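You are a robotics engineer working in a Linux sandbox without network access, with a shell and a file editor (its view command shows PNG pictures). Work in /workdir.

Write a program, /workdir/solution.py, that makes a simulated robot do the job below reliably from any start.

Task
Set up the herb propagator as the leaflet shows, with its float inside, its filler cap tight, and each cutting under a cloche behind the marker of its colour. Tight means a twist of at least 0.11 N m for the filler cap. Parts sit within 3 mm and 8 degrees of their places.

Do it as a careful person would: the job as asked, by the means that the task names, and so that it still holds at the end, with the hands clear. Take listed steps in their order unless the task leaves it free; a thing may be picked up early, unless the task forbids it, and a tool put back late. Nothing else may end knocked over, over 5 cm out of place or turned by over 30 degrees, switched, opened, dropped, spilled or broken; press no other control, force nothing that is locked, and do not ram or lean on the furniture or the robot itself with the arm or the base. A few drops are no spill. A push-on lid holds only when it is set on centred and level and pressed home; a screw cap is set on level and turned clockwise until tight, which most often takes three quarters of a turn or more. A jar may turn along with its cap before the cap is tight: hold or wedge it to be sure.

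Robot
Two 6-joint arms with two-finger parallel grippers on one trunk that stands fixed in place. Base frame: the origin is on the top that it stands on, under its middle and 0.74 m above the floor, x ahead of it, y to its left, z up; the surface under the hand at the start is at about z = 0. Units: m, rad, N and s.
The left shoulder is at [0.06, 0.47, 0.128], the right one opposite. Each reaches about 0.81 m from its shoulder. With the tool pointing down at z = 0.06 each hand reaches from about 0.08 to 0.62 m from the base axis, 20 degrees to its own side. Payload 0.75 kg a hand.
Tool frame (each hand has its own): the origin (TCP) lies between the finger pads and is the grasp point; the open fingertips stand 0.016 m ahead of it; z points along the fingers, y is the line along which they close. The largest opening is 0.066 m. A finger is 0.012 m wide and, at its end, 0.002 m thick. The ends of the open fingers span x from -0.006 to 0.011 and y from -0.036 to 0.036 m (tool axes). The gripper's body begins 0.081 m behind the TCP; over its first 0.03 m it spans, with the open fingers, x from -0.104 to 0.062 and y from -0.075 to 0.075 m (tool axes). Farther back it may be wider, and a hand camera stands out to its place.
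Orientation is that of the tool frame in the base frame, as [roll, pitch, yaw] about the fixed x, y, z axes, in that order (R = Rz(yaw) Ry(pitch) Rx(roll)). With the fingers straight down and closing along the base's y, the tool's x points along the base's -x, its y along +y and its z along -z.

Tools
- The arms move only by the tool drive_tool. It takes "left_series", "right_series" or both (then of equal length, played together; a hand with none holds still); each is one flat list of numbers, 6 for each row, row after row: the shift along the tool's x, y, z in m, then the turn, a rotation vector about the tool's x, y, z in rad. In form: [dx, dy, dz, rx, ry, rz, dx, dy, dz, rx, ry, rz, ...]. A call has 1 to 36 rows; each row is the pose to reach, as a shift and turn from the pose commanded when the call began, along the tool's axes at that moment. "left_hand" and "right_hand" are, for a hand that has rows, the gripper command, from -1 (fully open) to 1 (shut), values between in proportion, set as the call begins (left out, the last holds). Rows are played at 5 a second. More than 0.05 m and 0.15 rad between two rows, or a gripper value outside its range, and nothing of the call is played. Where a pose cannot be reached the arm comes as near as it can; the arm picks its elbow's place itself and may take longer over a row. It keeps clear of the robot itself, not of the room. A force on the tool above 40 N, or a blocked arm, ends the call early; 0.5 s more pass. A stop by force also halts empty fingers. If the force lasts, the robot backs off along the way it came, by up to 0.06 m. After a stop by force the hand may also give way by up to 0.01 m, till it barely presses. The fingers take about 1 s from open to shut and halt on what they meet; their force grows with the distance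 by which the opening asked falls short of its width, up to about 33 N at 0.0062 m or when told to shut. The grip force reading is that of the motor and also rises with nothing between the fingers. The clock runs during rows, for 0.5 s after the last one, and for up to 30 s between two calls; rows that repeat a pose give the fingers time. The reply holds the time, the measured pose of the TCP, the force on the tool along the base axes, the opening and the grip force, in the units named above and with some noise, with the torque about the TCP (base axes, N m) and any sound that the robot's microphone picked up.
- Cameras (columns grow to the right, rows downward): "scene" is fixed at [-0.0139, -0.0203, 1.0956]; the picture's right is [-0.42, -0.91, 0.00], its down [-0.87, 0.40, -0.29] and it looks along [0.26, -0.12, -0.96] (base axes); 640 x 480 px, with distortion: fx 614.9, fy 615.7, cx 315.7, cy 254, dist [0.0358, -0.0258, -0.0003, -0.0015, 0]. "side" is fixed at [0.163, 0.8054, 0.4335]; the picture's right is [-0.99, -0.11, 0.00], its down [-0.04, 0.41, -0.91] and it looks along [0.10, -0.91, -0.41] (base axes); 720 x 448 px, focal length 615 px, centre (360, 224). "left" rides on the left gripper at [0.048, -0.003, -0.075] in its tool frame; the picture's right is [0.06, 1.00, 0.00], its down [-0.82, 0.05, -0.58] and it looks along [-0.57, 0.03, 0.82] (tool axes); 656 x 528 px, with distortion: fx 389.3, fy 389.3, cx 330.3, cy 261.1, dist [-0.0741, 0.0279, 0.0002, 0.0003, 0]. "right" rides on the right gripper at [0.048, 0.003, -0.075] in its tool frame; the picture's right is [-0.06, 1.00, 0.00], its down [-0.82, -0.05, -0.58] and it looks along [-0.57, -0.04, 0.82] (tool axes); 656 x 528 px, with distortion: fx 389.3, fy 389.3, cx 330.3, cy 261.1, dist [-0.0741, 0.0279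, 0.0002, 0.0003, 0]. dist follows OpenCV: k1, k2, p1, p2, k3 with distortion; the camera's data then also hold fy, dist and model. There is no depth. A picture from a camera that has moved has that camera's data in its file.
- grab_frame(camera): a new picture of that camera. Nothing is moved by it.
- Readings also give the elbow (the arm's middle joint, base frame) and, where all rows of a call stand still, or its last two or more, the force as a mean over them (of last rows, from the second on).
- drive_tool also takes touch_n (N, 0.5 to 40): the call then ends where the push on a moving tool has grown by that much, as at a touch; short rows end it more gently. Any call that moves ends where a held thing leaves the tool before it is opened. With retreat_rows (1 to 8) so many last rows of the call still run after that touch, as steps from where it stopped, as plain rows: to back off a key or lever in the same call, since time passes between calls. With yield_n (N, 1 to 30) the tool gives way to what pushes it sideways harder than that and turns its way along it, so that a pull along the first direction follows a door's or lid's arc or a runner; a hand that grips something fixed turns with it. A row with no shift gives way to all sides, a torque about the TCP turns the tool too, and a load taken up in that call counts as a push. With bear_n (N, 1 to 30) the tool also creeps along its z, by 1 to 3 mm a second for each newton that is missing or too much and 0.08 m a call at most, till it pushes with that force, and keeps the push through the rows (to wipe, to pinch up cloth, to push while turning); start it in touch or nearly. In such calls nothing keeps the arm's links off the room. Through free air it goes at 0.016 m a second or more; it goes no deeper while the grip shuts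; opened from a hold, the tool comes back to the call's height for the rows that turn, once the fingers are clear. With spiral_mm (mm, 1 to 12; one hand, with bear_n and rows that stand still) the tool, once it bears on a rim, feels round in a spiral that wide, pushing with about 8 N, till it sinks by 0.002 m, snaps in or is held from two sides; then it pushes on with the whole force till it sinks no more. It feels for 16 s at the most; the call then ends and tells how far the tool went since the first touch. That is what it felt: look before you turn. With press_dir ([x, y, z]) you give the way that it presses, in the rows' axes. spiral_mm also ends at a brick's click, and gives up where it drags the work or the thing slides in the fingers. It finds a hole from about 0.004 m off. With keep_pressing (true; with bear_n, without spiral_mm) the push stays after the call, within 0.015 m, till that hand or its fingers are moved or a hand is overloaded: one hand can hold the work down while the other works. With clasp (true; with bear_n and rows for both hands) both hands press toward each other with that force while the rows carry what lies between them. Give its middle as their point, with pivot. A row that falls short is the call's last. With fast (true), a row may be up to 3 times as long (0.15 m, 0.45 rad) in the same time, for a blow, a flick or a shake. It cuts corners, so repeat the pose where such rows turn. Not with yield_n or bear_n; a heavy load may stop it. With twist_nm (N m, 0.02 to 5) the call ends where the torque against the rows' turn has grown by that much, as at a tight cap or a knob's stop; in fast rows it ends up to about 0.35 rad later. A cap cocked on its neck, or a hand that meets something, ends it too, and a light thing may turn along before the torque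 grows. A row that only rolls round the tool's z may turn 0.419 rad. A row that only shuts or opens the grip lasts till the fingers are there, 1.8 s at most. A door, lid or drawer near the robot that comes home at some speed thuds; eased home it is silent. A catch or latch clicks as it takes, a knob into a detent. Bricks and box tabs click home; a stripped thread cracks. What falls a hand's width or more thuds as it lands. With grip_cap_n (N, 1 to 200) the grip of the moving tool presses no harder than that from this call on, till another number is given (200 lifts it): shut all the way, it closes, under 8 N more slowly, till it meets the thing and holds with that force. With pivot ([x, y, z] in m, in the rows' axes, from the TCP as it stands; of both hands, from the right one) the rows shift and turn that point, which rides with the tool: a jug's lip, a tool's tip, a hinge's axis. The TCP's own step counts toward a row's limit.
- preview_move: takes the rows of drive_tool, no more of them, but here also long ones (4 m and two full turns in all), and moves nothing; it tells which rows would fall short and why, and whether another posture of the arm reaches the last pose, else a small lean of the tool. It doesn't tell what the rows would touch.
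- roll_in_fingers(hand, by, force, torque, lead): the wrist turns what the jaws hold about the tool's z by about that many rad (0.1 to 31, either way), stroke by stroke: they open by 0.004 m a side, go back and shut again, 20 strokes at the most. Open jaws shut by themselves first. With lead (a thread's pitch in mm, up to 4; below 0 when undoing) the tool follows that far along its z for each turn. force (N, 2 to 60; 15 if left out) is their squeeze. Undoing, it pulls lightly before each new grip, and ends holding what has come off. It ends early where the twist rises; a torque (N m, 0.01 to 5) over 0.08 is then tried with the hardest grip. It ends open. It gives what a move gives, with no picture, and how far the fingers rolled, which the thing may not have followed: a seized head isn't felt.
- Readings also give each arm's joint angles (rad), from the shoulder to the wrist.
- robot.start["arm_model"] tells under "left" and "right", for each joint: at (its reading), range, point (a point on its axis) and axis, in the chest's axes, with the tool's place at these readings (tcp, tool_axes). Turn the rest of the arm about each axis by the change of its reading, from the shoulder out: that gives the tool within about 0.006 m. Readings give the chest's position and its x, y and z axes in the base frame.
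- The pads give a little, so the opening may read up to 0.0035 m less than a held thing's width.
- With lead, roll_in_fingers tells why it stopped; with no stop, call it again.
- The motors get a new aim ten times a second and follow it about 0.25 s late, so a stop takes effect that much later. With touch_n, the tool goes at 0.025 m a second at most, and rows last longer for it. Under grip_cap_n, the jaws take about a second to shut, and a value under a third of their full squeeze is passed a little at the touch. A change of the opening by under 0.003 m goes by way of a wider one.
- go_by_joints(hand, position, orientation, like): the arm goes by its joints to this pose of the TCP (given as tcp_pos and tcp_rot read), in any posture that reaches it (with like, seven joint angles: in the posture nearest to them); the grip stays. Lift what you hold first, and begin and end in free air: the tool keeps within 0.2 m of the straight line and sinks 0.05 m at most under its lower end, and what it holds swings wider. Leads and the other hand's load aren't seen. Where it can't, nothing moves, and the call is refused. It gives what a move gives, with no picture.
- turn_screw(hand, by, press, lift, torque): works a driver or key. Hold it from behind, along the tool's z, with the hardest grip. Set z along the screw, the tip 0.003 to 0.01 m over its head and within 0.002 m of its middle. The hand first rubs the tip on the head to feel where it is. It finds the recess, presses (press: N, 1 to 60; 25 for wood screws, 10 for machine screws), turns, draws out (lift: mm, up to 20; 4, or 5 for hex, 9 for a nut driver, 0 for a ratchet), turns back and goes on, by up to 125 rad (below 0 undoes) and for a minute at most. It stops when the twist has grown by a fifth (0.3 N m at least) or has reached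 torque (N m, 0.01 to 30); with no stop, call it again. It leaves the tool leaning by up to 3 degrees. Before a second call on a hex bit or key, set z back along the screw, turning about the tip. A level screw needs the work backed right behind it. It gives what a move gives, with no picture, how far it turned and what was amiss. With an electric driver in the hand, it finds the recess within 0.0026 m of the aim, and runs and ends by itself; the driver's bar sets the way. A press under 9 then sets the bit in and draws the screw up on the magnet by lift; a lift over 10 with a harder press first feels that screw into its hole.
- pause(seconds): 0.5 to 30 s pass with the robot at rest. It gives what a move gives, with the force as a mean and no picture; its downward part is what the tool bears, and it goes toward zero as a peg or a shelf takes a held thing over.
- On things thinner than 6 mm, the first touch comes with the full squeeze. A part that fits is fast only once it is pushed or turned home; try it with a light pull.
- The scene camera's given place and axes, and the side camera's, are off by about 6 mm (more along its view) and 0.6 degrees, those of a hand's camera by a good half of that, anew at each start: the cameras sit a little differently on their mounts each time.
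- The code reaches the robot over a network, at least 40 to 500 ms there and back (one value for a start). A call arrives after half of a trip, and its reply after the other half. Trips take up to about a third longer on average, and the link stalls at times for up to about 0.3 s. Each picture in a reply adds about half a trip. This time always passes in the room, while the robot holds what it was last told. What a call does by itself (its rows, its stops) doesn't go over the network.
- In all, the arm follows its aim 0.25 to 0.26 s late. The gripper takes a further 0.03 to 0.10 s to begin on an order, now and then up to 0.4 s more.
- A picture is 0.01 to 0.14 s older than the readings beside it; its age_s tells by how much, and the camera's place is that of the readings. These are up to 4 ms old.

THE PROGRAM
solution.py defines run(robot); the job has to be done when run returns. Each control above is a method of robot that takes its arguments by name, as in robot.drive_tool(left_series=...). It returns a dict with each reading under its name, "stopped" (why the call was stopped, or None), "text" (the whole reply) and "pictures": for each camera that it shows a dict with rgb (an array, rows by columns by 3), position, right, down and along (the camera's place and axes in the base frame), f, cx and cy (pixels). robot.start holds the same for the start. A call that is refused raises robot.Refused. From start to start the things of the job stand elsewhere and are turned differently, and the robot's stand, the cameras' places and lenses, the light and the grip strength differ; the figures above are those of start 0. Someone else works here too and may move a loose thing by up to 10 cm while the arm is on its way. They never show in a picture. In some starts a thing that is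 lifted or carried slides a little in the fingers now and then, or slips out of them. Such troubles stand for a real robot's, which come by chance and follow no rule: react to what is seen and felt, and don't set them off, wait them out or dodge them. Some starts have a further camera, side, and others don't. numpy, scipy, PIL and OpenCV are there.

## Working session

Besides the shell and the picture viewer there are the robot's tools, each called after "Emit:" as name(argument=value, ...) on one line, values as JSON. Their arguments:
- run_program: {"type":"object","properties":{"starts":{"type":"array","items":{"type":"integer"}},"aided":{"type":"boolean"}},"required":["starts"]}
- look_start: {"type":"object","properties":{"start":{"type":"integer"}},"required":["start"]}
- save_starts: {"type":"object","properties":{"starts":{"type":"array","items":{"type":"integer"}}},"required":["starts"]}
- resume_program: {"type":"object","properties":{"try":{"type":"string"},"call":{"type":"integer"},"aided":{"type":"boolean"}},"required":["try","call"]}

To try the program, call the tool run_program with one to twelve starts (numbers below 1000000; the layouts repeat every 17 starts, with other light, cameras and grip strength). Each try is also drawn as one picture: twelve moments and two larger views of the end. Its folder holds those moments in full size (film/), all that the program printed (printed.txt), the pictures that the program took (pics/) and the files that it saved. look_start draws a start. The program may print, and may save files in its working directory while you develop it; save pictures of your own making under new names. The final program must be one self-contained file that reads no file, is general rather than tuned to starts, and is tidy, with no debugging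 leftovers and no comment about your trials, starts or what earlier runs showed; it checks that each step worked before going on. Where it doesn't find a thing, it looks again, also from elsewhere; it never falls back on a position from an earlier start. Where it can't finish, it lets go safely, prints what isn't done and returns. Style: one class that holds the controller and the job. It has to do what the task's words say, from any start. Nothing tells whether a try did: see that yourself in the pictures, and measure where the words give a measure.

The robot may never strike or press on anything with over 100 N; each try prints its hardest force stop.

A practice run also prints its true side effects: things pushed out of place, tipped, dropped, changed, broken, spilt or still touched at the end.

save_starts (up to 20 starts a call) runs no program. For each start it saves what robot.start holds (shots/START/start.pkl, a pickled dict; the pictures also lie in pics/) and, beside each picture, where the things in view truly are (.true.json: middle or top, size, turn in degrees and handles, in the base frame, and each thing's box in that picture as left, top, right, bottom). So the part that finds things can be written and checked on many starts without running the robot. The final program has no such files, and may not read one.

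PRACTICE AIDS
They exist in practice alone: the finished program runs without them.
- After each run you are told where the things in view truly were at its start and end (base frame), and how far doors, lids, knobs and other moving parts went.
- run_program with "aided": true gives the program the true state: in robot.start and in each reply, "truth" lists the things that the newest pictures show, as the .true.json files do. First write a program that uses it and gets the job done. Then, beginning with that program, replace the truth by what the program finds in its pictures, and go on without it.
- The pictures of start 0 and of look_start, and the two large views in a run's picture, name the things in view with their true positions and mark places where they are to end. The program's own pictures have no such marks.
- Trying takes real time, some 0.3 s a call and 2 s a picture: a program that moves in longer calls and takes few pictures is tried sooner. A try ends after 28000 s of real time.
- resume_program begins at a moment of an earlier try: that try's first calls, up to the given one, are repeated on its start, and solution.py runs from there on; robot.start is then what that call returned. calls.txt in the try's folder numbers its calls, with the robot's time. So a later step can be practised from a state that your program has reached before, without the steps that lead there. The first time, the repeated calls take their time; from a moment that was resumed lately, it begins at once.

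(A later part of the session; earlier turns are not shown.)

```bash
cd /workdir; ls; ls src dev; wc -l src/*; cat build.sh; cat src/e_filter.py
```

```text
build.sh
dev
pics
runs
shots
solution.py
src
start0
tmp
dev:
__pycache__
base0.py
ed.py
geo.py
hist.py
kin.py
lint.py
logged.py
m1.py
m10.py
m2.py
m3.py
m4.py
m5.py
m6.py
m7.py
m8.py
m9.py
mklooks.py
mont.py
pic.py
pics.py
probe_body.py
prog.py
raw.py
res.sh
rp.py
servo.py
sol_trial.py
st_verify.py
sum.sh
t_arm.py
t_body.py
t_body2.py
t_body3.py
t_cal.py
t_clo.py
t_deck.py
t_detect.py
t_find.py
t_fit.py
t_held.py
t_holds.py
t_looks.py
t_mark.py
t_ov.py
t_plan.py
t_prev.py
t_rails.py
t_rec.py
t_rim.py
t_rim2.py
t_scene.py
t_search.py
t_see.py
t_seq.py
t_servo.py
t_servo2.py
t_servo3.py
t_servo4.py
t_servo5.py
t_share.py
t_sub.py
t_survey.py
t_why.py
tools.py
tr.sh
trial.py
tt.py
util.py
variants.py

src:
a_geometry.py
b_models.py
c_vision.py
d_reach.py
e_filter.py
f_motion.py
g_plan.py
h_job.py
  276 src/a_geometry.py
  185 src/b_models.py
  351 src/c_vision.py
   72 src/d_reach.py
  270 src/e_filter.py
  185 src/f_motion.py
  137 src/g_plan.py
  420 src/h_job.py
 1896 total
#!/bin/bash
cd /workdir && cat src/?_*.py > dev/prog.py
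class Gardener:
    """The controller and the job. A step that fails raises RuntimeError and is tried anew."""

    def __init__(self, robot):
        self.robot = robot
        self.nodes, self.covariance = [], np.zeros((0, 0))
        self.arms = [self.add_arm("left", 1), self.add_arm("right", -1)]
        self.scene = self.add_node(Record(name="scene"), view_of(robot.start["pictures"]["scene"]).pose, None,
                                   [0.006, 0.006, 0.012, 0.01, 0.01, 0.01])
        self.things = [self.add_node(thing, np.eye(4), None, np.zeros(6)) for thing in make_kit()]
        for thing in self.things:
            thing.found = thing.confirmed = thing.carried = thing.judged = thing.installed = False
            thing.placings, thing.hold = 0, None
        self.trough, self.deck, self.cap = (self.all_of(kind)[0] for kind in ("trough", "deck", "cap"))
        self.fixtures = [(shape, np.eye(4)) for shape in FIXTURES]
        self.boards, self.tray = np.zeros((0, 3)), np.eye(4)
        self.vantages, self.failed_stances, self.cap_turned = [], [], 0.0
        self.prepared = self.cap_tight = self.checked = False

    def all_of(self, kind):
        return [thing for thing in self.things if thing.kind == kind]

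    # ------------------------------------------------------------ the filter

    def add_node(self, node, pose, holder, spreads):
        """Enters something whose pose, relative to its holder, the filter is to keep."""
        node.pose, node.holder, node.slopes = pose, holder, np.eye(6)
        node.slot = slice(6 * len(self.nodes), 6 * len(self.nodes) + 6)
        self.nodes.append(node)
        self.covariance = block_diag(self.covariance, np.diag(np.square(spreads)))
        return node

    def add_arm(self, name, side):
        base = self.add_node(Record(), np.eye(4), None, [0.002] * 3 + [0.004] * 3)
        arm = Record(name=name, side=side, offsets=np.zeros(6), load=None, gauged=False, engaged=False)
        self.add_node(arm, None, base, JOINT_DOUBT)
        self.read_arm(arm, self.robot.start)
        mount = invert(arm.pose) @ view_of(self.robot.start["pictures"][name]).pose
        arm.camera = self.add_node(Record(name=name), mount, arm, [0.0035] * 3 + [0.006] * 3)
        arm.home = inverse(side, shift(0.3, 0.55 * side, 0.25) @ turn("y", np.pi))
        return arm

    def read_arm(self, arm, reply):
        tool = shift(*reply[f"{arm.name}_tcp_pos"])
        tool[:3, :3] = Rotation.from_euler("xyz", reply[f"{arm.name}_tcp_rot"]).as_matrix()
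        arm.opening, arm.force = reply[f"{arm.name}_width"], np.array(reply[f"{arm.name}_force"])
        self.set_joints(arm, inverse(arm.side, tool))

    @staticmethod
    def set_joints(arm, joints):
        arm.joints, true = joints, joints + arm.offsets
        arm.pose = forward(arm.side, true)
        arm.slopes = np.transpose([between(arm.pose, forward(arm.side, true + 1e-5 * e)) for e in np.eye(6)]) / 1e-5

    def locate(self, node):
        """A node's pose in the room, and how it changes with the filter's state."""
        if node is None:
            return np.eye(4), np.zeros((6, len(self.covariance)))
        pose, slopes = self.locate(node.holder)
        slopes = adjoint(invert(node.pose)) @ slopes
        slopes[:, node.slot] += node.slopes
        return pose @ node.pose, slopes

    def where(self, node):
        return np.eye(4) if node is None else self.where(node.holder) @ node.pose

    def middle(self, thing):
        return carry(self.where(thing), thing.shape.middle)

    def relative(self, origin, node):
        (first, first_slopes), (second, second_slopes) = self.locate(origin), self.locate(node)
        pose = invert(first) @ second
        return pose, second_slopes - adjoint(invert(pose)) @ first_slopes

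    def learn(self, slopes, information, evidence, noise):
        """The Kalman update for a measurement in information form that has further noise on top."""
        discount = np.linalg.inv(np.eye(6) + information @ (noise + slopes @ self.covariance @ slopes.T))
        gain = self.covariance @ slopes.T @ discount
        change = gain @ evidence
        self.covariance -= gain @ information @ slopes @ self.covariance
        self.covariance = (self.covariance + self.covariance.T) / 2
        for node in self.nodes:
            if hasattr(node, "offsets"):
                node.offsets = node.offsets + change[node.slot]
                self.set_joints(node, node.joints)
            else:
                node.pose = node.pose @ from_twist(change[node.slot])

    def loosen(self, thing, shifts, turns):
        self.covariance[thing.slot, thing.slot] += looseness(thing, self.where(thing), shifts, turns)

    def hand_over(self, thing, holder):
        """From now on the thing moves with this holder."""
        passage = np.eye(len(self.covariance))
        thing.pose, passage[thing.slot] = self.relative(holder, thing)
        thing.holder = holder
        self.covariance = passage @ self.covariance @ passage.T

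    def assume(self, thing, holder, pose, shifts, turns):
        thing.holder, thing.pose = holder, pose
        self.covariance[thing.slot] = self.covariance[:, thing.slot] = 0
        self.loosen(thing, shifts, turns)

    # ------------------------------------------------------------ seeing

    def bodies(self, origin=None, without=()):
        """The shapes of all that is known to be in the room, with their poses as seen from a node."""
        found = [(thing.shape, self.where(thing)) for thing in self.things
                 if thing.found and not any(thing is other for other in without)] + self.fixtures
        for arm in self.arms:
            if not any(arm is other for other in without):
                elbow, wrist, tool = arm.holder.pose @ arm_frames(arm.side, arm.joints + arm.offsets)
                found += [(LINK, elbow), (LINK, wrist), (HAND, tool), (fingers(round(arm.opening * 1e4)), tool)]
        inward = invert(self.where(origin))
        return [(shape, inward @ pose) for shape, pose in found]

    def take_picture(self, camera, subject):
        view = view_of(self.robot.grab_frame(camera=camera.name)["pictures"][camera.name])
        view.camera, view.subject, view.crisp, view.seen = camera, subject, 1 if camera.holder else 0.45, []
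        view.glimpse = 0.4 if camera.holder and not camera.holder.gauged else 0.12
        view.shows = lambda thing: any(thing is other for other in view.seen)
        return view

    def look(self, camera, subject=None):
        """Takes a picture, measures the things in it and searches it for the missing ones."""
        view = self.take_picture(camera, subject)
        if camera.holder:
            self.covariance[camera.holder.slot, camera.holder.slot] += np.diag(JOINT_DRIFT ** 2)
            self.gauge_fingers(view, camera.holder)
        for thing in self.things:
            near = subject and norm((self.middle(thing) - self.middle(subject))[:2]) < 0.02
            wanted = near or not thing.installed or not thing.holder
            if thing.found and wanted and (thing.confirmed or thing.bulky):
                self.track(view, thing)
        for thing in self.things:
            if thing.found and not thing.confirmed and not thing.bulky and camera.holder:
                self.confirm(view, thing)
        for thing in self.things:
            if not thing.found:
                self.adopt(view, thing, self.search(view, thing))
        return view

    def gauge_fingers(self, view, arm):
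        """Learns from the open fingers where the camera sits on the hand, while that is still unknown."""
        expected, slopes = self.relative(arm.camera, arm)
        spread = slopes @ self.covariance @ slopes.T
        if spread[1, 1] > MM ** 2:
            fit = fit_outline(view, fingers(round(arm.opening * 1e4)), expected, spread, [])
            if fit and fit.share > 0.8:
                self.learn(slopes, fit.information, fit.evidence, fit_noise(view, fit, 0.3 * MM))

    def measure(self, view, thing, extra=0.0, guess=None):
        """Fits a thing's outline where the filter, with this much extra covariance, allows it to be."""
        expected, slopes = self.relative(view.camera, thing)
        spread = slopes @ self.covariance @ slopes.T + extra + 1e-10 * np.eye(6)
        middle = carry(expected, thing.shape.middle)
        if angle_between(middle, Z) > np.arctan(0.5 * norm(view.size) / view.f) + thing.shape.radius / norm(middle):
            return None
        shape = thing.potted if thing.kind == "cutting" and thing.holder and self.misfit(thing) < 1 else thing.shape
        fit = fit_outline(view, shape, expected, spread, self.bodies(view.camera, [thing]), guess)
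        if fit is None or fit.edges.exposed < view.glimpse:
            return None
        fit.slopes, fit.good = slopes, fit.share > min(thing.crisp, view.crisp) and fit.surprise < 25
        fit.plain = fit.edges.exposed > 0.55 and middle[2] < 0.5
        return fit

    def track(self, view, thing, guess=None):
        """Updates a known thing from the picture; doubts it if it should show plainly and doesn't."""
        if not thing.installed and not thing.bulky:
            self.loosen(thing, 0.3 * MM, 0.003)
        first = fit = self.measure(view, thing, guess=guess)
        if fit and thing is self.trough and thing.well_votes < WELL_VOTES:
            first = fit = self.find_well(view, fit)
        if fit and (fit.edges.exposed > 0.3 or thing.hold):
            fit = self.hunt(view, thing, fit)
        if fit and fit.good:
            self.learn(fit.slopes, fit.information, fit.evidence, fit_noise(view, fit, thing.flaw))
            view.seen.append(thing)
            thing.confirmed |= fit.plain and thing.bulky or fit.share > 0.7 and thing.holder is not None
        elif first and first.plain and thing.holder is None:
            thing.confirmed, thing.found = False, thing.confirmed or not thing.bulky

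    def mishaps(self, thing, fit, closely):
        """What could explain a poor fit: the thing has slid or swung in the fingers, or been nudged or tipped.

        Gives poses, each with the shifts and turns by which it may be off and with how unlikely it is.
        """
        if thing.hold and fit.share < 0.85:
            for drop in np.array([1.5, 4, 6.5]) * MM:
                yield thing.pose @ shift(*-drop * self.where(thing)[2, :3]), ([0.5 * MM, 0.5 * MM, 1.5 * MM], 0.01), 0
        if thing.hold and fit.share < max(0.6, thing.crisp):
            for swing in np.r_[-8:0, 1:9] * (3 if thing.bulky else 12) * DEG:
                yield PADS @ turn("y", swing) @ invert(PADS) @ thing.pose, (4 * MM, 0.1), 0.2
        fussy = thing.kind == "marker" and (fit.edges.exposed > 0.85 or not thing.holder)
        if fit.good and fit.share >= closely * (0.9 if fussy else 0.65):
            return
        nudge = 4 * MM, np.array([1, 1, not thing.round]) * min(0.15, 0.006 / thing.shape.radius)
        if thing.bulky and (thing.installed or thing is self.trough):
            nudge = [8 * MM, 8 * MM, 0], 0.1 * Z
        if thing.kind == "marker" and thing.holder is self.deck:
            nudge = 2 * MM, np.array([0.04, 0, 0])
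        most = closely * (2 + thing.round)
        for steps in itertools.product(*[range(-most, most + 1) if free else [0] for free in nudge[1]]):
            if np.abs(steps).sum() <= most:
                tipped = from_twist(np.r_[thing.shape.middle, 2 * nudge[1] * steps]) @ shift(*-thing.shape.middle)
                yield thing.pose @ tipped, nudge, 0.06 * (bool(thing.hold) + any(steps) + np.abs(steps).sum())

    def hunt(self, view, thing, fit):
        """Takes on a mishap if the thing fits the picture clearly better that way; gives the best fit."""
        given, enough = thing.pose, min(0.3, 0.8 * fit.edges.exposed)
        trials = [(fit.share + 0.1 if fit.good else 0, fit, given, (0, 0))]
        for thing.pose, nudge, doubt in list(self.mishaps(thing, fit, thing is view.subject)):
            rival = self.measure(view, thing, looseness(thing, self.where(thing), *nudge))
            if rival and rival.good and (doubt < 0.1 or rival.share > 0.7 and rival.edges.exposed > enough):
                doubt += 0.3 * max(fit.edges.exposed - rival.edges.exposed, 0) + 0.005 * rival.surprise
                trials.append((rival.share - doubt, rival, thing.pose, nudge))
        _, best, thing.pose, nudge = max(trials, key=first_of)
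        self.loosen(thing, *nudge)
        return best

    def find_well(self, view, fit):
        """Turns the trough's model half round if the pictures show the well at its other end."""
        trough, turned = self.trough, fit.pose @ turn("z", np.pi)
        rival = snap_outline(view, trough.shape, turned, turned, 1e6 * np.eye(6), self.bodies(view.camera, [trough]), 3)
        for sign, one in ((1, fit), (-1, rival or fit)):
            trough.well_votes += sign * np.sum(one.matched[one.edges.points[:, 2] < 0.03] - 0.35)
        if trough.well_votes >= 0:
            return fit
        trough.well_votes *= -1
        self.assume(trough, None, trough.pose @ turn("z", np.pi), [0.02, 0.02, 0.0003], [0.001, 0.001, 0.1])
        return self.measure(view, trough, guess=turned)

    def search(self, view, thing, spots=None):
        """Searches the picture for a thing on the table or, if it has been carried, on the propagator."""
        eye, others = self.where(view.camera), self.bodies(view.camera, [thing])
        rests = [rest for rest in thing.rests if self.prepared or rest.rarity < RARE]
        finds = [recognise(view, eye, thing, rests, others, spots)]
        if thing.carried:
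            floor = DECK_TOP - (thing.rests[0].pose[2, 3] if thing.bulky else 4 * MM)
            find = recognise(view, eye, thing, rests, others, spots, floor)
            if find and (np.abs(between(self.where(self.trough), find.pose)[:2]) < self.trough.box.hull[-1, :2]).all():
                finds.append(find)
        return max(filter(None, finds), key=lambda find: find.score, default=None)

    def confirm(self, view, thing):
        """Searches afresh where a doubtful thing is thought to be; two finds that agree confirm it."""
        if thing.holder:
            self.track(view, thing)
        expected, others = self.relative(view.camera, thing)[0], self.bodies(view.camera, [thing])
        middle = carry(expected, thing.shape.middle)
        if (thing.confirmed or not 0.05 < middle[2] < 0.5
                or visible_edges(view, thing.shape, expected, others).exposed < 0.55):
            return
        find = self.search(view, thing, [spots_of(middle)])
        if find:
            sight = carry(find.fitted, thing.shape.middle)
            alike = abs(find.fitted[:3, 0] @ expected[:3, 0]) > 0.95 or thing.round
            if alike and norm(np.cross(middle, unit(sight))) < 0.02 and find.fitted[:3, 2] @ expected[:3, 2] > 0.95:
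                self.track(view, thing)
                thing.confirmed = view.shows(thing)
        if not thing.confirmed:
            self.adopt(view, thing, find)

    def adopt(self, view, thing, find):
        thing.found, thing.confirmed, thing.well_votes = find is not None, False, 0
        if find:
            wobble = find.rest.wobble
            self.assume(thing, None, find.pose, [0.03, 0.03, min(0.005, 0.3 * wobble)], [wobble, wobble, 0.2])
            self.track(view, thing, find.fitted)
```

```bash
cd /workdir; cat src/h_job.py
```

```text
    # ------------------------------------------------------------ handling

    def advance(self, arm, goal):
        """Feels its way to a pose in short steps; gives the distance that is left where it is held up."""
        way = goal[:3, 3] - self.where(arm)[:3, 3]
        left, way, stalls = norm(way), unit(way), 0
        while left > 0.7 * MM and stalls < 2:
            stride = min(left, 4.5 * MM)
            self.step(arm, shift(*way * (stride - left)) @ goal)
            gain = left - way @ (goal[:3, 3] - self.where(arm)[:3, 3])
            left, stalls = left - gain, stalls + 1 if gain < 0.3 * stride else 0
            if arm.force[2] > FIRM_TOUCH:
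                break
        return left

    def withdraw(self, arm, way):
        """Moves the hand along a way, in short steps at first, so that nothing jams or is dragged along."""
        start = self.where(arm)
        for length in (3 * MM, 8 * MM, norm(way)):
            self.step(arm, shift(*length * unit(way)) @ start)

    @contextlib.contextmanager
    def trying(self, tool):
        """Notes the stance if the work in it fails, so that the next plan prefers another."""
        self.failed_stances.append(tool)
        yield
        self.failed_stances.pop()

    def close_in(self, arm, thing, hold):
        """Brings the open fingers round a thing, checking on the way that it is still there.

        Round something thin, they may come down on the table early.
        """
        def before(distance):
            return self.where(thing) @ hold.pose @ shift(z=-distance)

        self.park(self.other(arm))
        planned = self.middle(thing)
        self.travel(arm, self.joints_for(arm, before(LOOK_BACK)), hold.grip.width + FINGER_PLAY)
        self.ensure_reach(arm, before(-2 * MM), shift(z=0.03) @ before(0))
        for _ in range(2):
            self.look(arm.camera, thing)
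            if not thing.confirmed or norm(self.middle(thing) - planned) > 8 * MM:
                raise RuntimeError(f"the {thing.name} isn't where it was")
            arm.engaged = True
            self.settle(arm, before(0.024), MM)
        deeper = 2 * MM if hold.grip.bite < 2 else 0
        if self.advance(arm, before(-deeper)) > (8 if hold.grip.bite < 3 else 3) * MM:
            thing.confirmed = False
            raise RuntimeError(f"the fingers met something on their way to the {thing.name}")

    def fetch(self, arm, thing, hold):
        self.close_in(arm, thing, hold)
        self.set_fingers(arm, 0, grip_cap_n=SQUEEZE.get(thing.kind, 18))
        arm.grasp = arm.opening
        if not -4 * MM < arm.grasp - hold.grip.width < 3 * MM:
            self.set_fingers(arm, max(hold.grip.width, arm.grasp) + FINGER_PLAY)
            thing.confirmed = False
            raise RuntimeError(f"the fingers closed to {arm.grasp / MM:.1f} mm on the {thing.name}")
        lift, held = self.lift_of(thing), invert(self.where(arm)) @ self.where(thing)
        pinch = carry(held @ hold.pose, (FINGERTIP - hold.grip.bite) * MM * Z)
        squared = from_twist(np.r_[pinch * (1, 0, 1), np.cross(held[:3, :3] @ hold.pose[:3, 1], Y)])
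        self.assume(thing, arm, squared @ shift(*-pinch) @ held, MM, 0.025)
        arm.load, thing.hold, thing.carried, thing.misses = thing, hold, True, 0
        self.withdraw(arm, lift * Z)
        arm.engaged = False
        self.watch_load(arm)

    def watch_load(self, arm):
        """Measures how the load sits in the fingers; if it has swung there, the carry needs a new plan."""
        thing, axis = arm.load, arm.load.pose[:3, 2]
        thing.misses = 0 if self.look(arm.camera, thing).shows(thing) else thing.misses + 1
        if angle_between(axis, thing.pose[:3, 2]) > 12 * DEG:
            raise RuntimeError(f"the {thing.name} has swung in the fingers")

    def deliver(self, arm, support, goal):
        """Lowers the load to a pose, which goes with its support's, and lets go of it if it has got there."""
        thing, seat = arm.load, invert(self.where(support)) @ goal

        def above(height):
            return shift(z=height) @ self.where(support) @ seat @ invert(thing.pose)

        def centre(height, tolerance):
            self.watch_load(arm)
            if support and not support.confirmed:
                raise RuntimeError(f"the {support.name} isn't where it was")
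            arm.engaged = True
            self.settle(arm, above(height), tolerance)

        self.park(self.other(arm))
        self.travel(arm, self.joints_for(arm, above(thing.halts[0] + HOVER)))
        self.ensure_reach(arm, above(-2 * MM))
        for _ in range(2):
            centre(thing.halts[0], 0.8 * MM)
        for halt in thing.halts[1:]:
            if support and self.advance(arm, above(halt + MM)) < 2 * MM:
                centre(halt, 0.5 * MM)
        left = self.advance(arm, above(-1.5 * MM))
        if thing.kind != "cutting":
            self.loosen(thing, 0.5 * MM, min(0.05, MM / thing.shape.radius))
            self.look(arm.camera, thing)
        if support and (left > thing.drop + 2 * MM or angle_between(self.where(thing)[:3, 2], Z) > 7 * DEG):
            self.loosen(thing, 2 * MM, 0.05)
            raise RuntimeError(f"the {thing.name} doesn't go into its place")
        self.hand_over(thing, support)
        self.loosen(thing, 1.5 * MM, min(0.05, 2 * MM / thing.shape.radius))
        self.let_go(arm)

    def let_go(self, arm):
        raised, wide = self.joints_for(arm, shift(z=5 * MM) @ self.where(arm)), arm.opening + 2 * FINGER_PLAY
        roomy = self.clearance(arm, raised, wide, self.obstacles(arm)) > 3 * MM
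        arm.load.hold = arm.load = None
        self.set_fingers(arm, wide if roomy else wide - FINGER_PLAY)
        self.back_off(arm)

    def back_off(self, arm):
        """Draws the hand straight back, or its load up. What it has touched may have shifted the deck a little."""
        arm.engaged = False
        self.loosen(self.deck, [0.4 * MM, 0.4 * MM, 0], [0, 0, 0.004])
        way = (arm.load.halts[0] + HOVER) * Z if arm.load else -LOOK_BACK * self.where(arm)[:3, 2]
        for share in (1, 0.5):
            if joint_room(self.joints_for(arm, shift(*share * way) @ self.where(arm))) > 0:
                self.withdraw(arm, share * way)
                break

    def misfit(self, thing):
        """How far a part is from its seat, as a share of what is allowed. The deck is in if it lies low and level."""
        support, seats = self.seats(thing)
        pose, shares = self.relative(support, thing)[0], []
        for seat, _ in seats:
            off = carry(pose, thing.shape.middle) - carry(seat, thing.shape.middle)
            off[2] -= np.clip(off[2], -2.5 * MM, MM)
            tilt = angle_between(pose[:3, 2], Z)
            turned = tilt if thing.round else norm(between(seat, pose)[3:])
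            if thing is self.deck:
                off, turned = off * (0.3, 0.3, 2), max(turned, 5 * tilt)
            shares.append(max(norm(off) / (3 * MM), turned / (8 * DEG)))
        return min(shares)

    def verify(self, thing, arm, spare=0.0):
        """Measures a part in its seat, from further sides while there is doubt.

        Nothing centres a cloche, so it has to leave a share of what is allowed to `spare`. A marker's
        socket lets it lean nearly as far as is allowed and no farther, so it only has to be in there.
        A cutting that sits askew shows it best from straight above.
        """
        allowed = {"cloche": 1 - spare, "marker": 1.6}.get(thing.kind, 1)
        thing.installed, thing.judged = False, True
        self.hand_over(thing, self.seats(thing)[0])
        sightings = self.look(arm.camera, thing).shows(thing)
        for slant in np.array([0 if thing.kind == "cutting" else 35, 35, 35]) * DEG:
            if sightings >= 2 and not allowed - 0.3 < self.misfit(thing) < allowed + 1:
                break
            sightings += self.inspect(self.middle(thing), 0.13 + thing.shape.radius, arm, thing, slant).shows(thing)
        if not sightings:
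            self.account_for(thing)
        elif self.misfit(thing) > allowed:
            raise RuntimeError(f"the {thing.name} doesn't sit right")
        thing.installed = True
        if thing is self.deck:
            self.hand_over(self.deck, None)
            self.assume(self.trough, self.deck, shift(z=-DECK_TOP), 0.5 * MM, 0.003)

    def account_for(self, thing):
        """Searches all over for a part that doesn't show in its seat; if it is nowhere else, it is in there."""
        support = self.seats(thing)[0]
        pose = self.relative(support, thing)[0]
        self.lose(thing)
        self.survey([thing])
        if thing.found:
            raise RuntimeError(f"the {thing.name} isn't where it was put")
        print(f"The {thing.name} was put in its place, but the pictures don't confirm it.")
        self.assume(thing, support, pose, MM, 0.01)
        thing.found = thing.confirmed = True

    def lose(self, thing):
        self.hand_over(thing, None)
        thing.found = thing.confirmed = thing.judged = thing.installed = False

    def note_fall(self, thing):
        """A part that slipped out over its seat is looked for there first."""
        support, seats = self.seats(thing)
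        fallen = self.relative(support, thing)[0]
        self.lose(thing)
        for seat, _ in seats[::-1]:
            if norm((fallen - seat)[:2, 3]) < 0.015:
                self.assume(thing, support, seat, 3 * MM, min(0.1, 3 * MM / thing.shape.radius))
                thing.found = True

    def clear_hands(self):
        """After a mishap: sees what is still held and draws the hands away."""
        self.relax()
        for arm in self.arms:
            if self.has_dropped(arm):
                self.note_fall(arm.load)
                arm.load.hold = arm.load = None
            if arm.engaged:
                self.back_off(arm)

    # ------------------------------------------------------------ the job

    def nearest_arm(self, point):
        return min(self.arms, key=lambda arm: norm(point - shoulder(arm.side)))

    def survey(self, needed):
        """Looks about until the needed things, and all that are in doubt, have been seen twice alike."""
        lost = [self.middle(thing)[:2] for thing in needed if not thing.confirmed and self.prepared]
        places, tries = [*lost, None, *lost * 3, *SEARCH_SPOTS, None], []
        while True:
            doubtful = [thing for thing in self.things if thing.found and not thing.confirmed
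                        and thing.kind != "leaflet" and tries.count(id(thing)) < 12]
            if doubtful:
                thing = min(doubtful, key=lambda thing: (thing is not self.trough, -self.middle(thing)[1]))
                tries.append(id(thing))
                point = self.middle(thing)
                self.inspect(point, 0.2 + thing.shape.radius, self.nearest_arm(point), thing)
                if tries.count(id(thing)) % 4 == 0 and not thing.confirmed and not thing.installed:
                    self.lose(thing)
            elif all(thing.found for thing in needed) or not places:
                return
            elif (place := places.pop(0)) is None:
                self.park(*self.arms)
                self.look(self.scene)
            else:
                slant = (20 + self.prepared * (len(self.vantages) % 3) * 10) * DEG
                self.inspect(np.r_[place, 0.02], 0.34, self.nearest_arm(np.r_[place, 0]), None, slant)

    def study(self, arm, thing, count):
        """Looks at a large part from several sides, which pins down both the part and the arm's errors."""
        if not arm.gauged:
            self.covariance[arm.slot, arm.slot] += np.diag(JOINT_DOUBT ** 2) / 4
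        for number in range(count):
            self.inspect(self.middle(thing), 0.26, arm, thing, (15 + number % 2 * 15) * DEG)
        arm.gauged = True

    def note_board(self, board):
        """Finds a board from the parts that stand as they were packed, and enters its holders as obstacles."""
        packed, seen = np.transpose([(complex(x, y) * MM, complex(*self.where(thing)[:2, 3]))
                                     for kind, x, y in board.packed for thing in self.all_of(kind)])
        guesses = []
        for i, j in itertools.combinations(range(len(seen)), 2):
            yaw = np.angle(seen[j] - seen[i]) - np.angle(packed[j] - packed[i])
            origins = seen - packed * np.exp(1j * yaw)
            votes = ramp(np.abs(origins - origins[i]), 0.025, 0).sum()
            guesses.append((votes, shift(origins[i].real, origins[i].imag) @ turn("z", yaw)))
        pose = max(guesses, key=first_of)[1]
        self.fixtures.append((board.holders, pose))
        self.boards = np.vstack([self.boards, carry(pose, board.ground.skin)])
        return pose

    def prepare(self):
        self.survey(self.things)
        for thing in (self.trough, self.deck):
            if not thing.found:
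                raise RuntimeError(f"the {thing.name} isn't to be seen")
        arm = self.nearest_arm(self.middle(self.deck))
        self.study(arm, self.deck, 3)
        self.study(arm, self.trough, 2)
        if not self.trough.confirmed or self.trough.well_votes < WELL_VOTES / 2:
            raise RuntimeError("the trough's well doesn't show")
        self.tray, _ = map(self.note_board, BOARDS)
        self.prepared = self.trough.installed = True

    def face_markers(self):
        """A marker's outline doesn't tell its front, so it is taken to face as it was packed or set in."""
        for marker in self.all_of("marker"):
            stand = self.where(self.deck) if marker.carried else self.tray
            if not marker.holder and marker.pose[:3, 1] @ stand[:3, 1] < -0.5:
                self.assume(marker, None, marker.pose @ turn("z", np.pi), 2 * MM, 0.03)

    def install(self, waiting):
        """Carries one of the waiting parts to its place, or to where it can be gripped better."""
        waiting = [thing for thing in waiting if thing.hold] or waiting
        self.survey([self.trough, self.deck, *waiting])
        found = [thing for thing in waiting if thing.found]
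        if not found:
            raise RuntimeError(f"the {waiting[0].name} isn't to be seen")
        self.face_markers()
        for thing in found:
            if not thing.hold and not thing.judged and self.misfit(thing) < 2:
                self.verify(thing, self.nearest_arm(self.middle(thing)), SPARE)
                return
        plan = self.plan(self.foremost(found))
        arm, thing = plan.arm, plan.thing
        if not arm.gauged:
            self.study(arm, self.deck, 4)
        if not thing.hold:
            with self.trying(self.where(thing) @ plan.hold.pose):
                self.fetch(arm, thing, plan.hold)
        with self.trying(plan.goal @ invert(thing.pose)):
            self.deliver(arm, plan.support, plan.goal)
        if plan.final:
            thing.placings += 1
            self.verify(thing, arm, SPARE * max(5 - thing.placings, 0))
        else:
            thing.confirmed = False

    def roll_range(self, arm):
        """How far the last joint lets the hand roll freely round the cap, against and with the clock."""
        obstacles, ends = self.obstacles(arm, [self.cap, self.deck]), []
        for notch in np.outer([0.2, -0.2], arm.side * ROLL):
            joints = arm.joints
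            for _ in range(8):
                further = joints + notch
                if joint_room(further) > 0.05 and self.clearance(arm, further, arm.opening, obstacles) > 0.01:
                    joints = further
            ends.append(joints[5])
        return ends

    def screw(self, arm, hold, angle):
        """Turns the cap stroke by stroke, centred and bearing down; tells whether the twist stopped it twice."""
        cap, goal, stops = self.cap, self.cap_turned + angle, 0
        start, end = self.roll_range(arm)[::1 if angle > 0 else -1]
        for _ in range(20):
            self.drive(arm, [arm.command + (start - arm.command[5]) * ROLL])
            self.look(arm.camera, cap)
            tool = self.where(cap) @ hold.pose
            self.settle(arm, tool @ turn("z", between(tool, self.where(arm))[5]))
            self.set_fingers(arm, 0, grip_cap_n=26)
            self.step(arm, shift(z=-1.5 * MM) @ self.where(arm))
            before = arm.joints
            sunk = shift(z=arm.side * (end - start) * CAP_LEAD) @ self.where(arm)
            stroke = self.joints_for(arm, sunk) - before + (end - start) * ROLL
            slowly = list(np.linspace(arm.command, arm.command + stroke, ROWS + 1)[1:])
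            reason = self.play(arm, slowly, twist_nm=CAP_TWIST if angle > 0 else 3 * CAP_TWIST)
            turned = arm.side * (before[5] - arm.joints[5])
            self.set_fingers(arm, hold.grip.width + FINGER_PLAY)
            self.cap_turned += turned
            cap.pose[2, 3] = np.clip(cap.pose[2, 3] - turned * CAP_LEAD, CAP_TIGHT, CAP_LOOSE)
            self.loosen(cap, [0, 0, MM], 0.01)
            for body in (self.deck, self.trough):
                self.loosen(body, [MM, MM, 0], [0, 0, 0.01])
            if reason and "torque" not in reason:
                raise RuntimeError(f"the stroke on the cap was cut short ({reason.split(';')[0]})")
            stops = stops + 1 if reason else 0
            if stops == 2 or (goal - self.cap_turned) * angle <= 0:
                break
        return stops == 2

    def tighten(self):
        """Screws the cap down till the twist rises. If it doesn't come down, it is undone and set on anew."""
        cap = self.cap
        self.survey([self.deck])
        stances = [stance for stance in self.stances(cap, self.where(cap), 0).values() if stance.hold.key[1] == 0]
        if not stances:
            raise RuntimeError("no hand can turn the cap")
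        stance = min(stances, key=lambda stance: stance.cost - 0.5 * stance.arm.gauged)
        arm = stance.arm
        if not arm.gauged:
            self.study(arm, self.deck, 4)
        self.hand_over(self.trough, None)
        with self.trying(self.where(cap) @ stance.hold.pose):
            self.close_in(arm, cap, stance.hold)
            stopped = self.screw(arm, stance.hold, 6 * np.pi)
        self.back_off(arm)
        self.loosen(self.deck, MM, 0.01)
        self.verify(self.deck, arm)
        for _ in range(2):
            self.inspect(self.middle(cap), 0.15, arm, cap, 45 * DEG)
        if cap.pose[2, 3] > (CAP_LOOSE + CAP_TIGHT) / 2:
            self.close_in(arm, cap, stance.hold)
            self.screw(arm, stance.hold, -self.cap_turned - 1)
            self.cap_turned, cap.installed = 0.0, False
            raise RuntimeError("the cap doesn't come down on its thread")
        if not stopped:
            raise RuntimeError("the cap isn't tight yet")
        self.cap_tight = True

    def check_over(self):
        """Measures once more the parts that later work could have disturbed."""
        for thing in self.all_of("cloche") + self.all_of("marker"):
            arm = self.nearest_arm(self.middle(self.deck))
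            self.loosen(thing, [MM, MM, 0.3 * MM], 0.01)
            view = self.inspect(self.middle(thing), 0.13 + thing.shape.radius, arm, thing, 30 * DEG)
            if not view.shows(thing) or self.misfit(thing) > 0.8:
                self.verify(thing, arm, SPARE)
        self.checked = True

    def undone(self):
        """What is still to do, in the leaflet's order, as pairs of a description and a step."""
        steps = [] if self.prepared else [("find the parts", self.prepare)]
        for kind in ORDER:
            waiting = [thing for thing in self.all_of(kind) if not thing.installed]
            steps += [(f"put the {thing.name} in", functools.partial(self.install, waiting)) for thing in waiting]
            if kind == "cap" and not self.cap_tight:
                steps.append(("tighten the cap", self.tighten))
        return steps if self.checked else steps + [("check it all over", self.check_over)]

    def stand_down(self, arm):
        """Sets down what the hand still holds on whatever is under it, and takes the hand away."""
        with contextlib.suppress(RuntimeError, self.robot.Refused):
            if arm.load:
                self.advance(arm, shift(z=-self.where(arm)[2, 3]) @ self.where(arm))
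        with contextlib.suppress(RuntimeError, self.robot.Refused):
            if arm.load:
                self.let_go(arm)
            elif arm.engaged:
                self.back_off(arm)
            self.park(arm)

    def work(self):
        for arm in self.arms:
            self.command_anew(arm, arm.home)
        effort = collections.Counter()
        while (steps := self.undone()) and effort[len(steps)] < PATIENCE:
            looks = len(self.vantages)
            try:
                self.clear_hands()
                steps[0][1]()
            except (RuntimeError, ValueError, ArithmeticError, cv2.error, self.robot.Refused) as trouble:
                print(f"Setback: {trouble}.")
            effort[len(steps)] += 1 + (len(self.vantages) - looks) / 3
        for arm in self.arms:
            self.stand_down(arm)
        print(f"Not done: {', '.join(text for text, _ in steps)}." if steps else "The propagator is set up.")


def run(robot):
    Gardener(robot).work()
```

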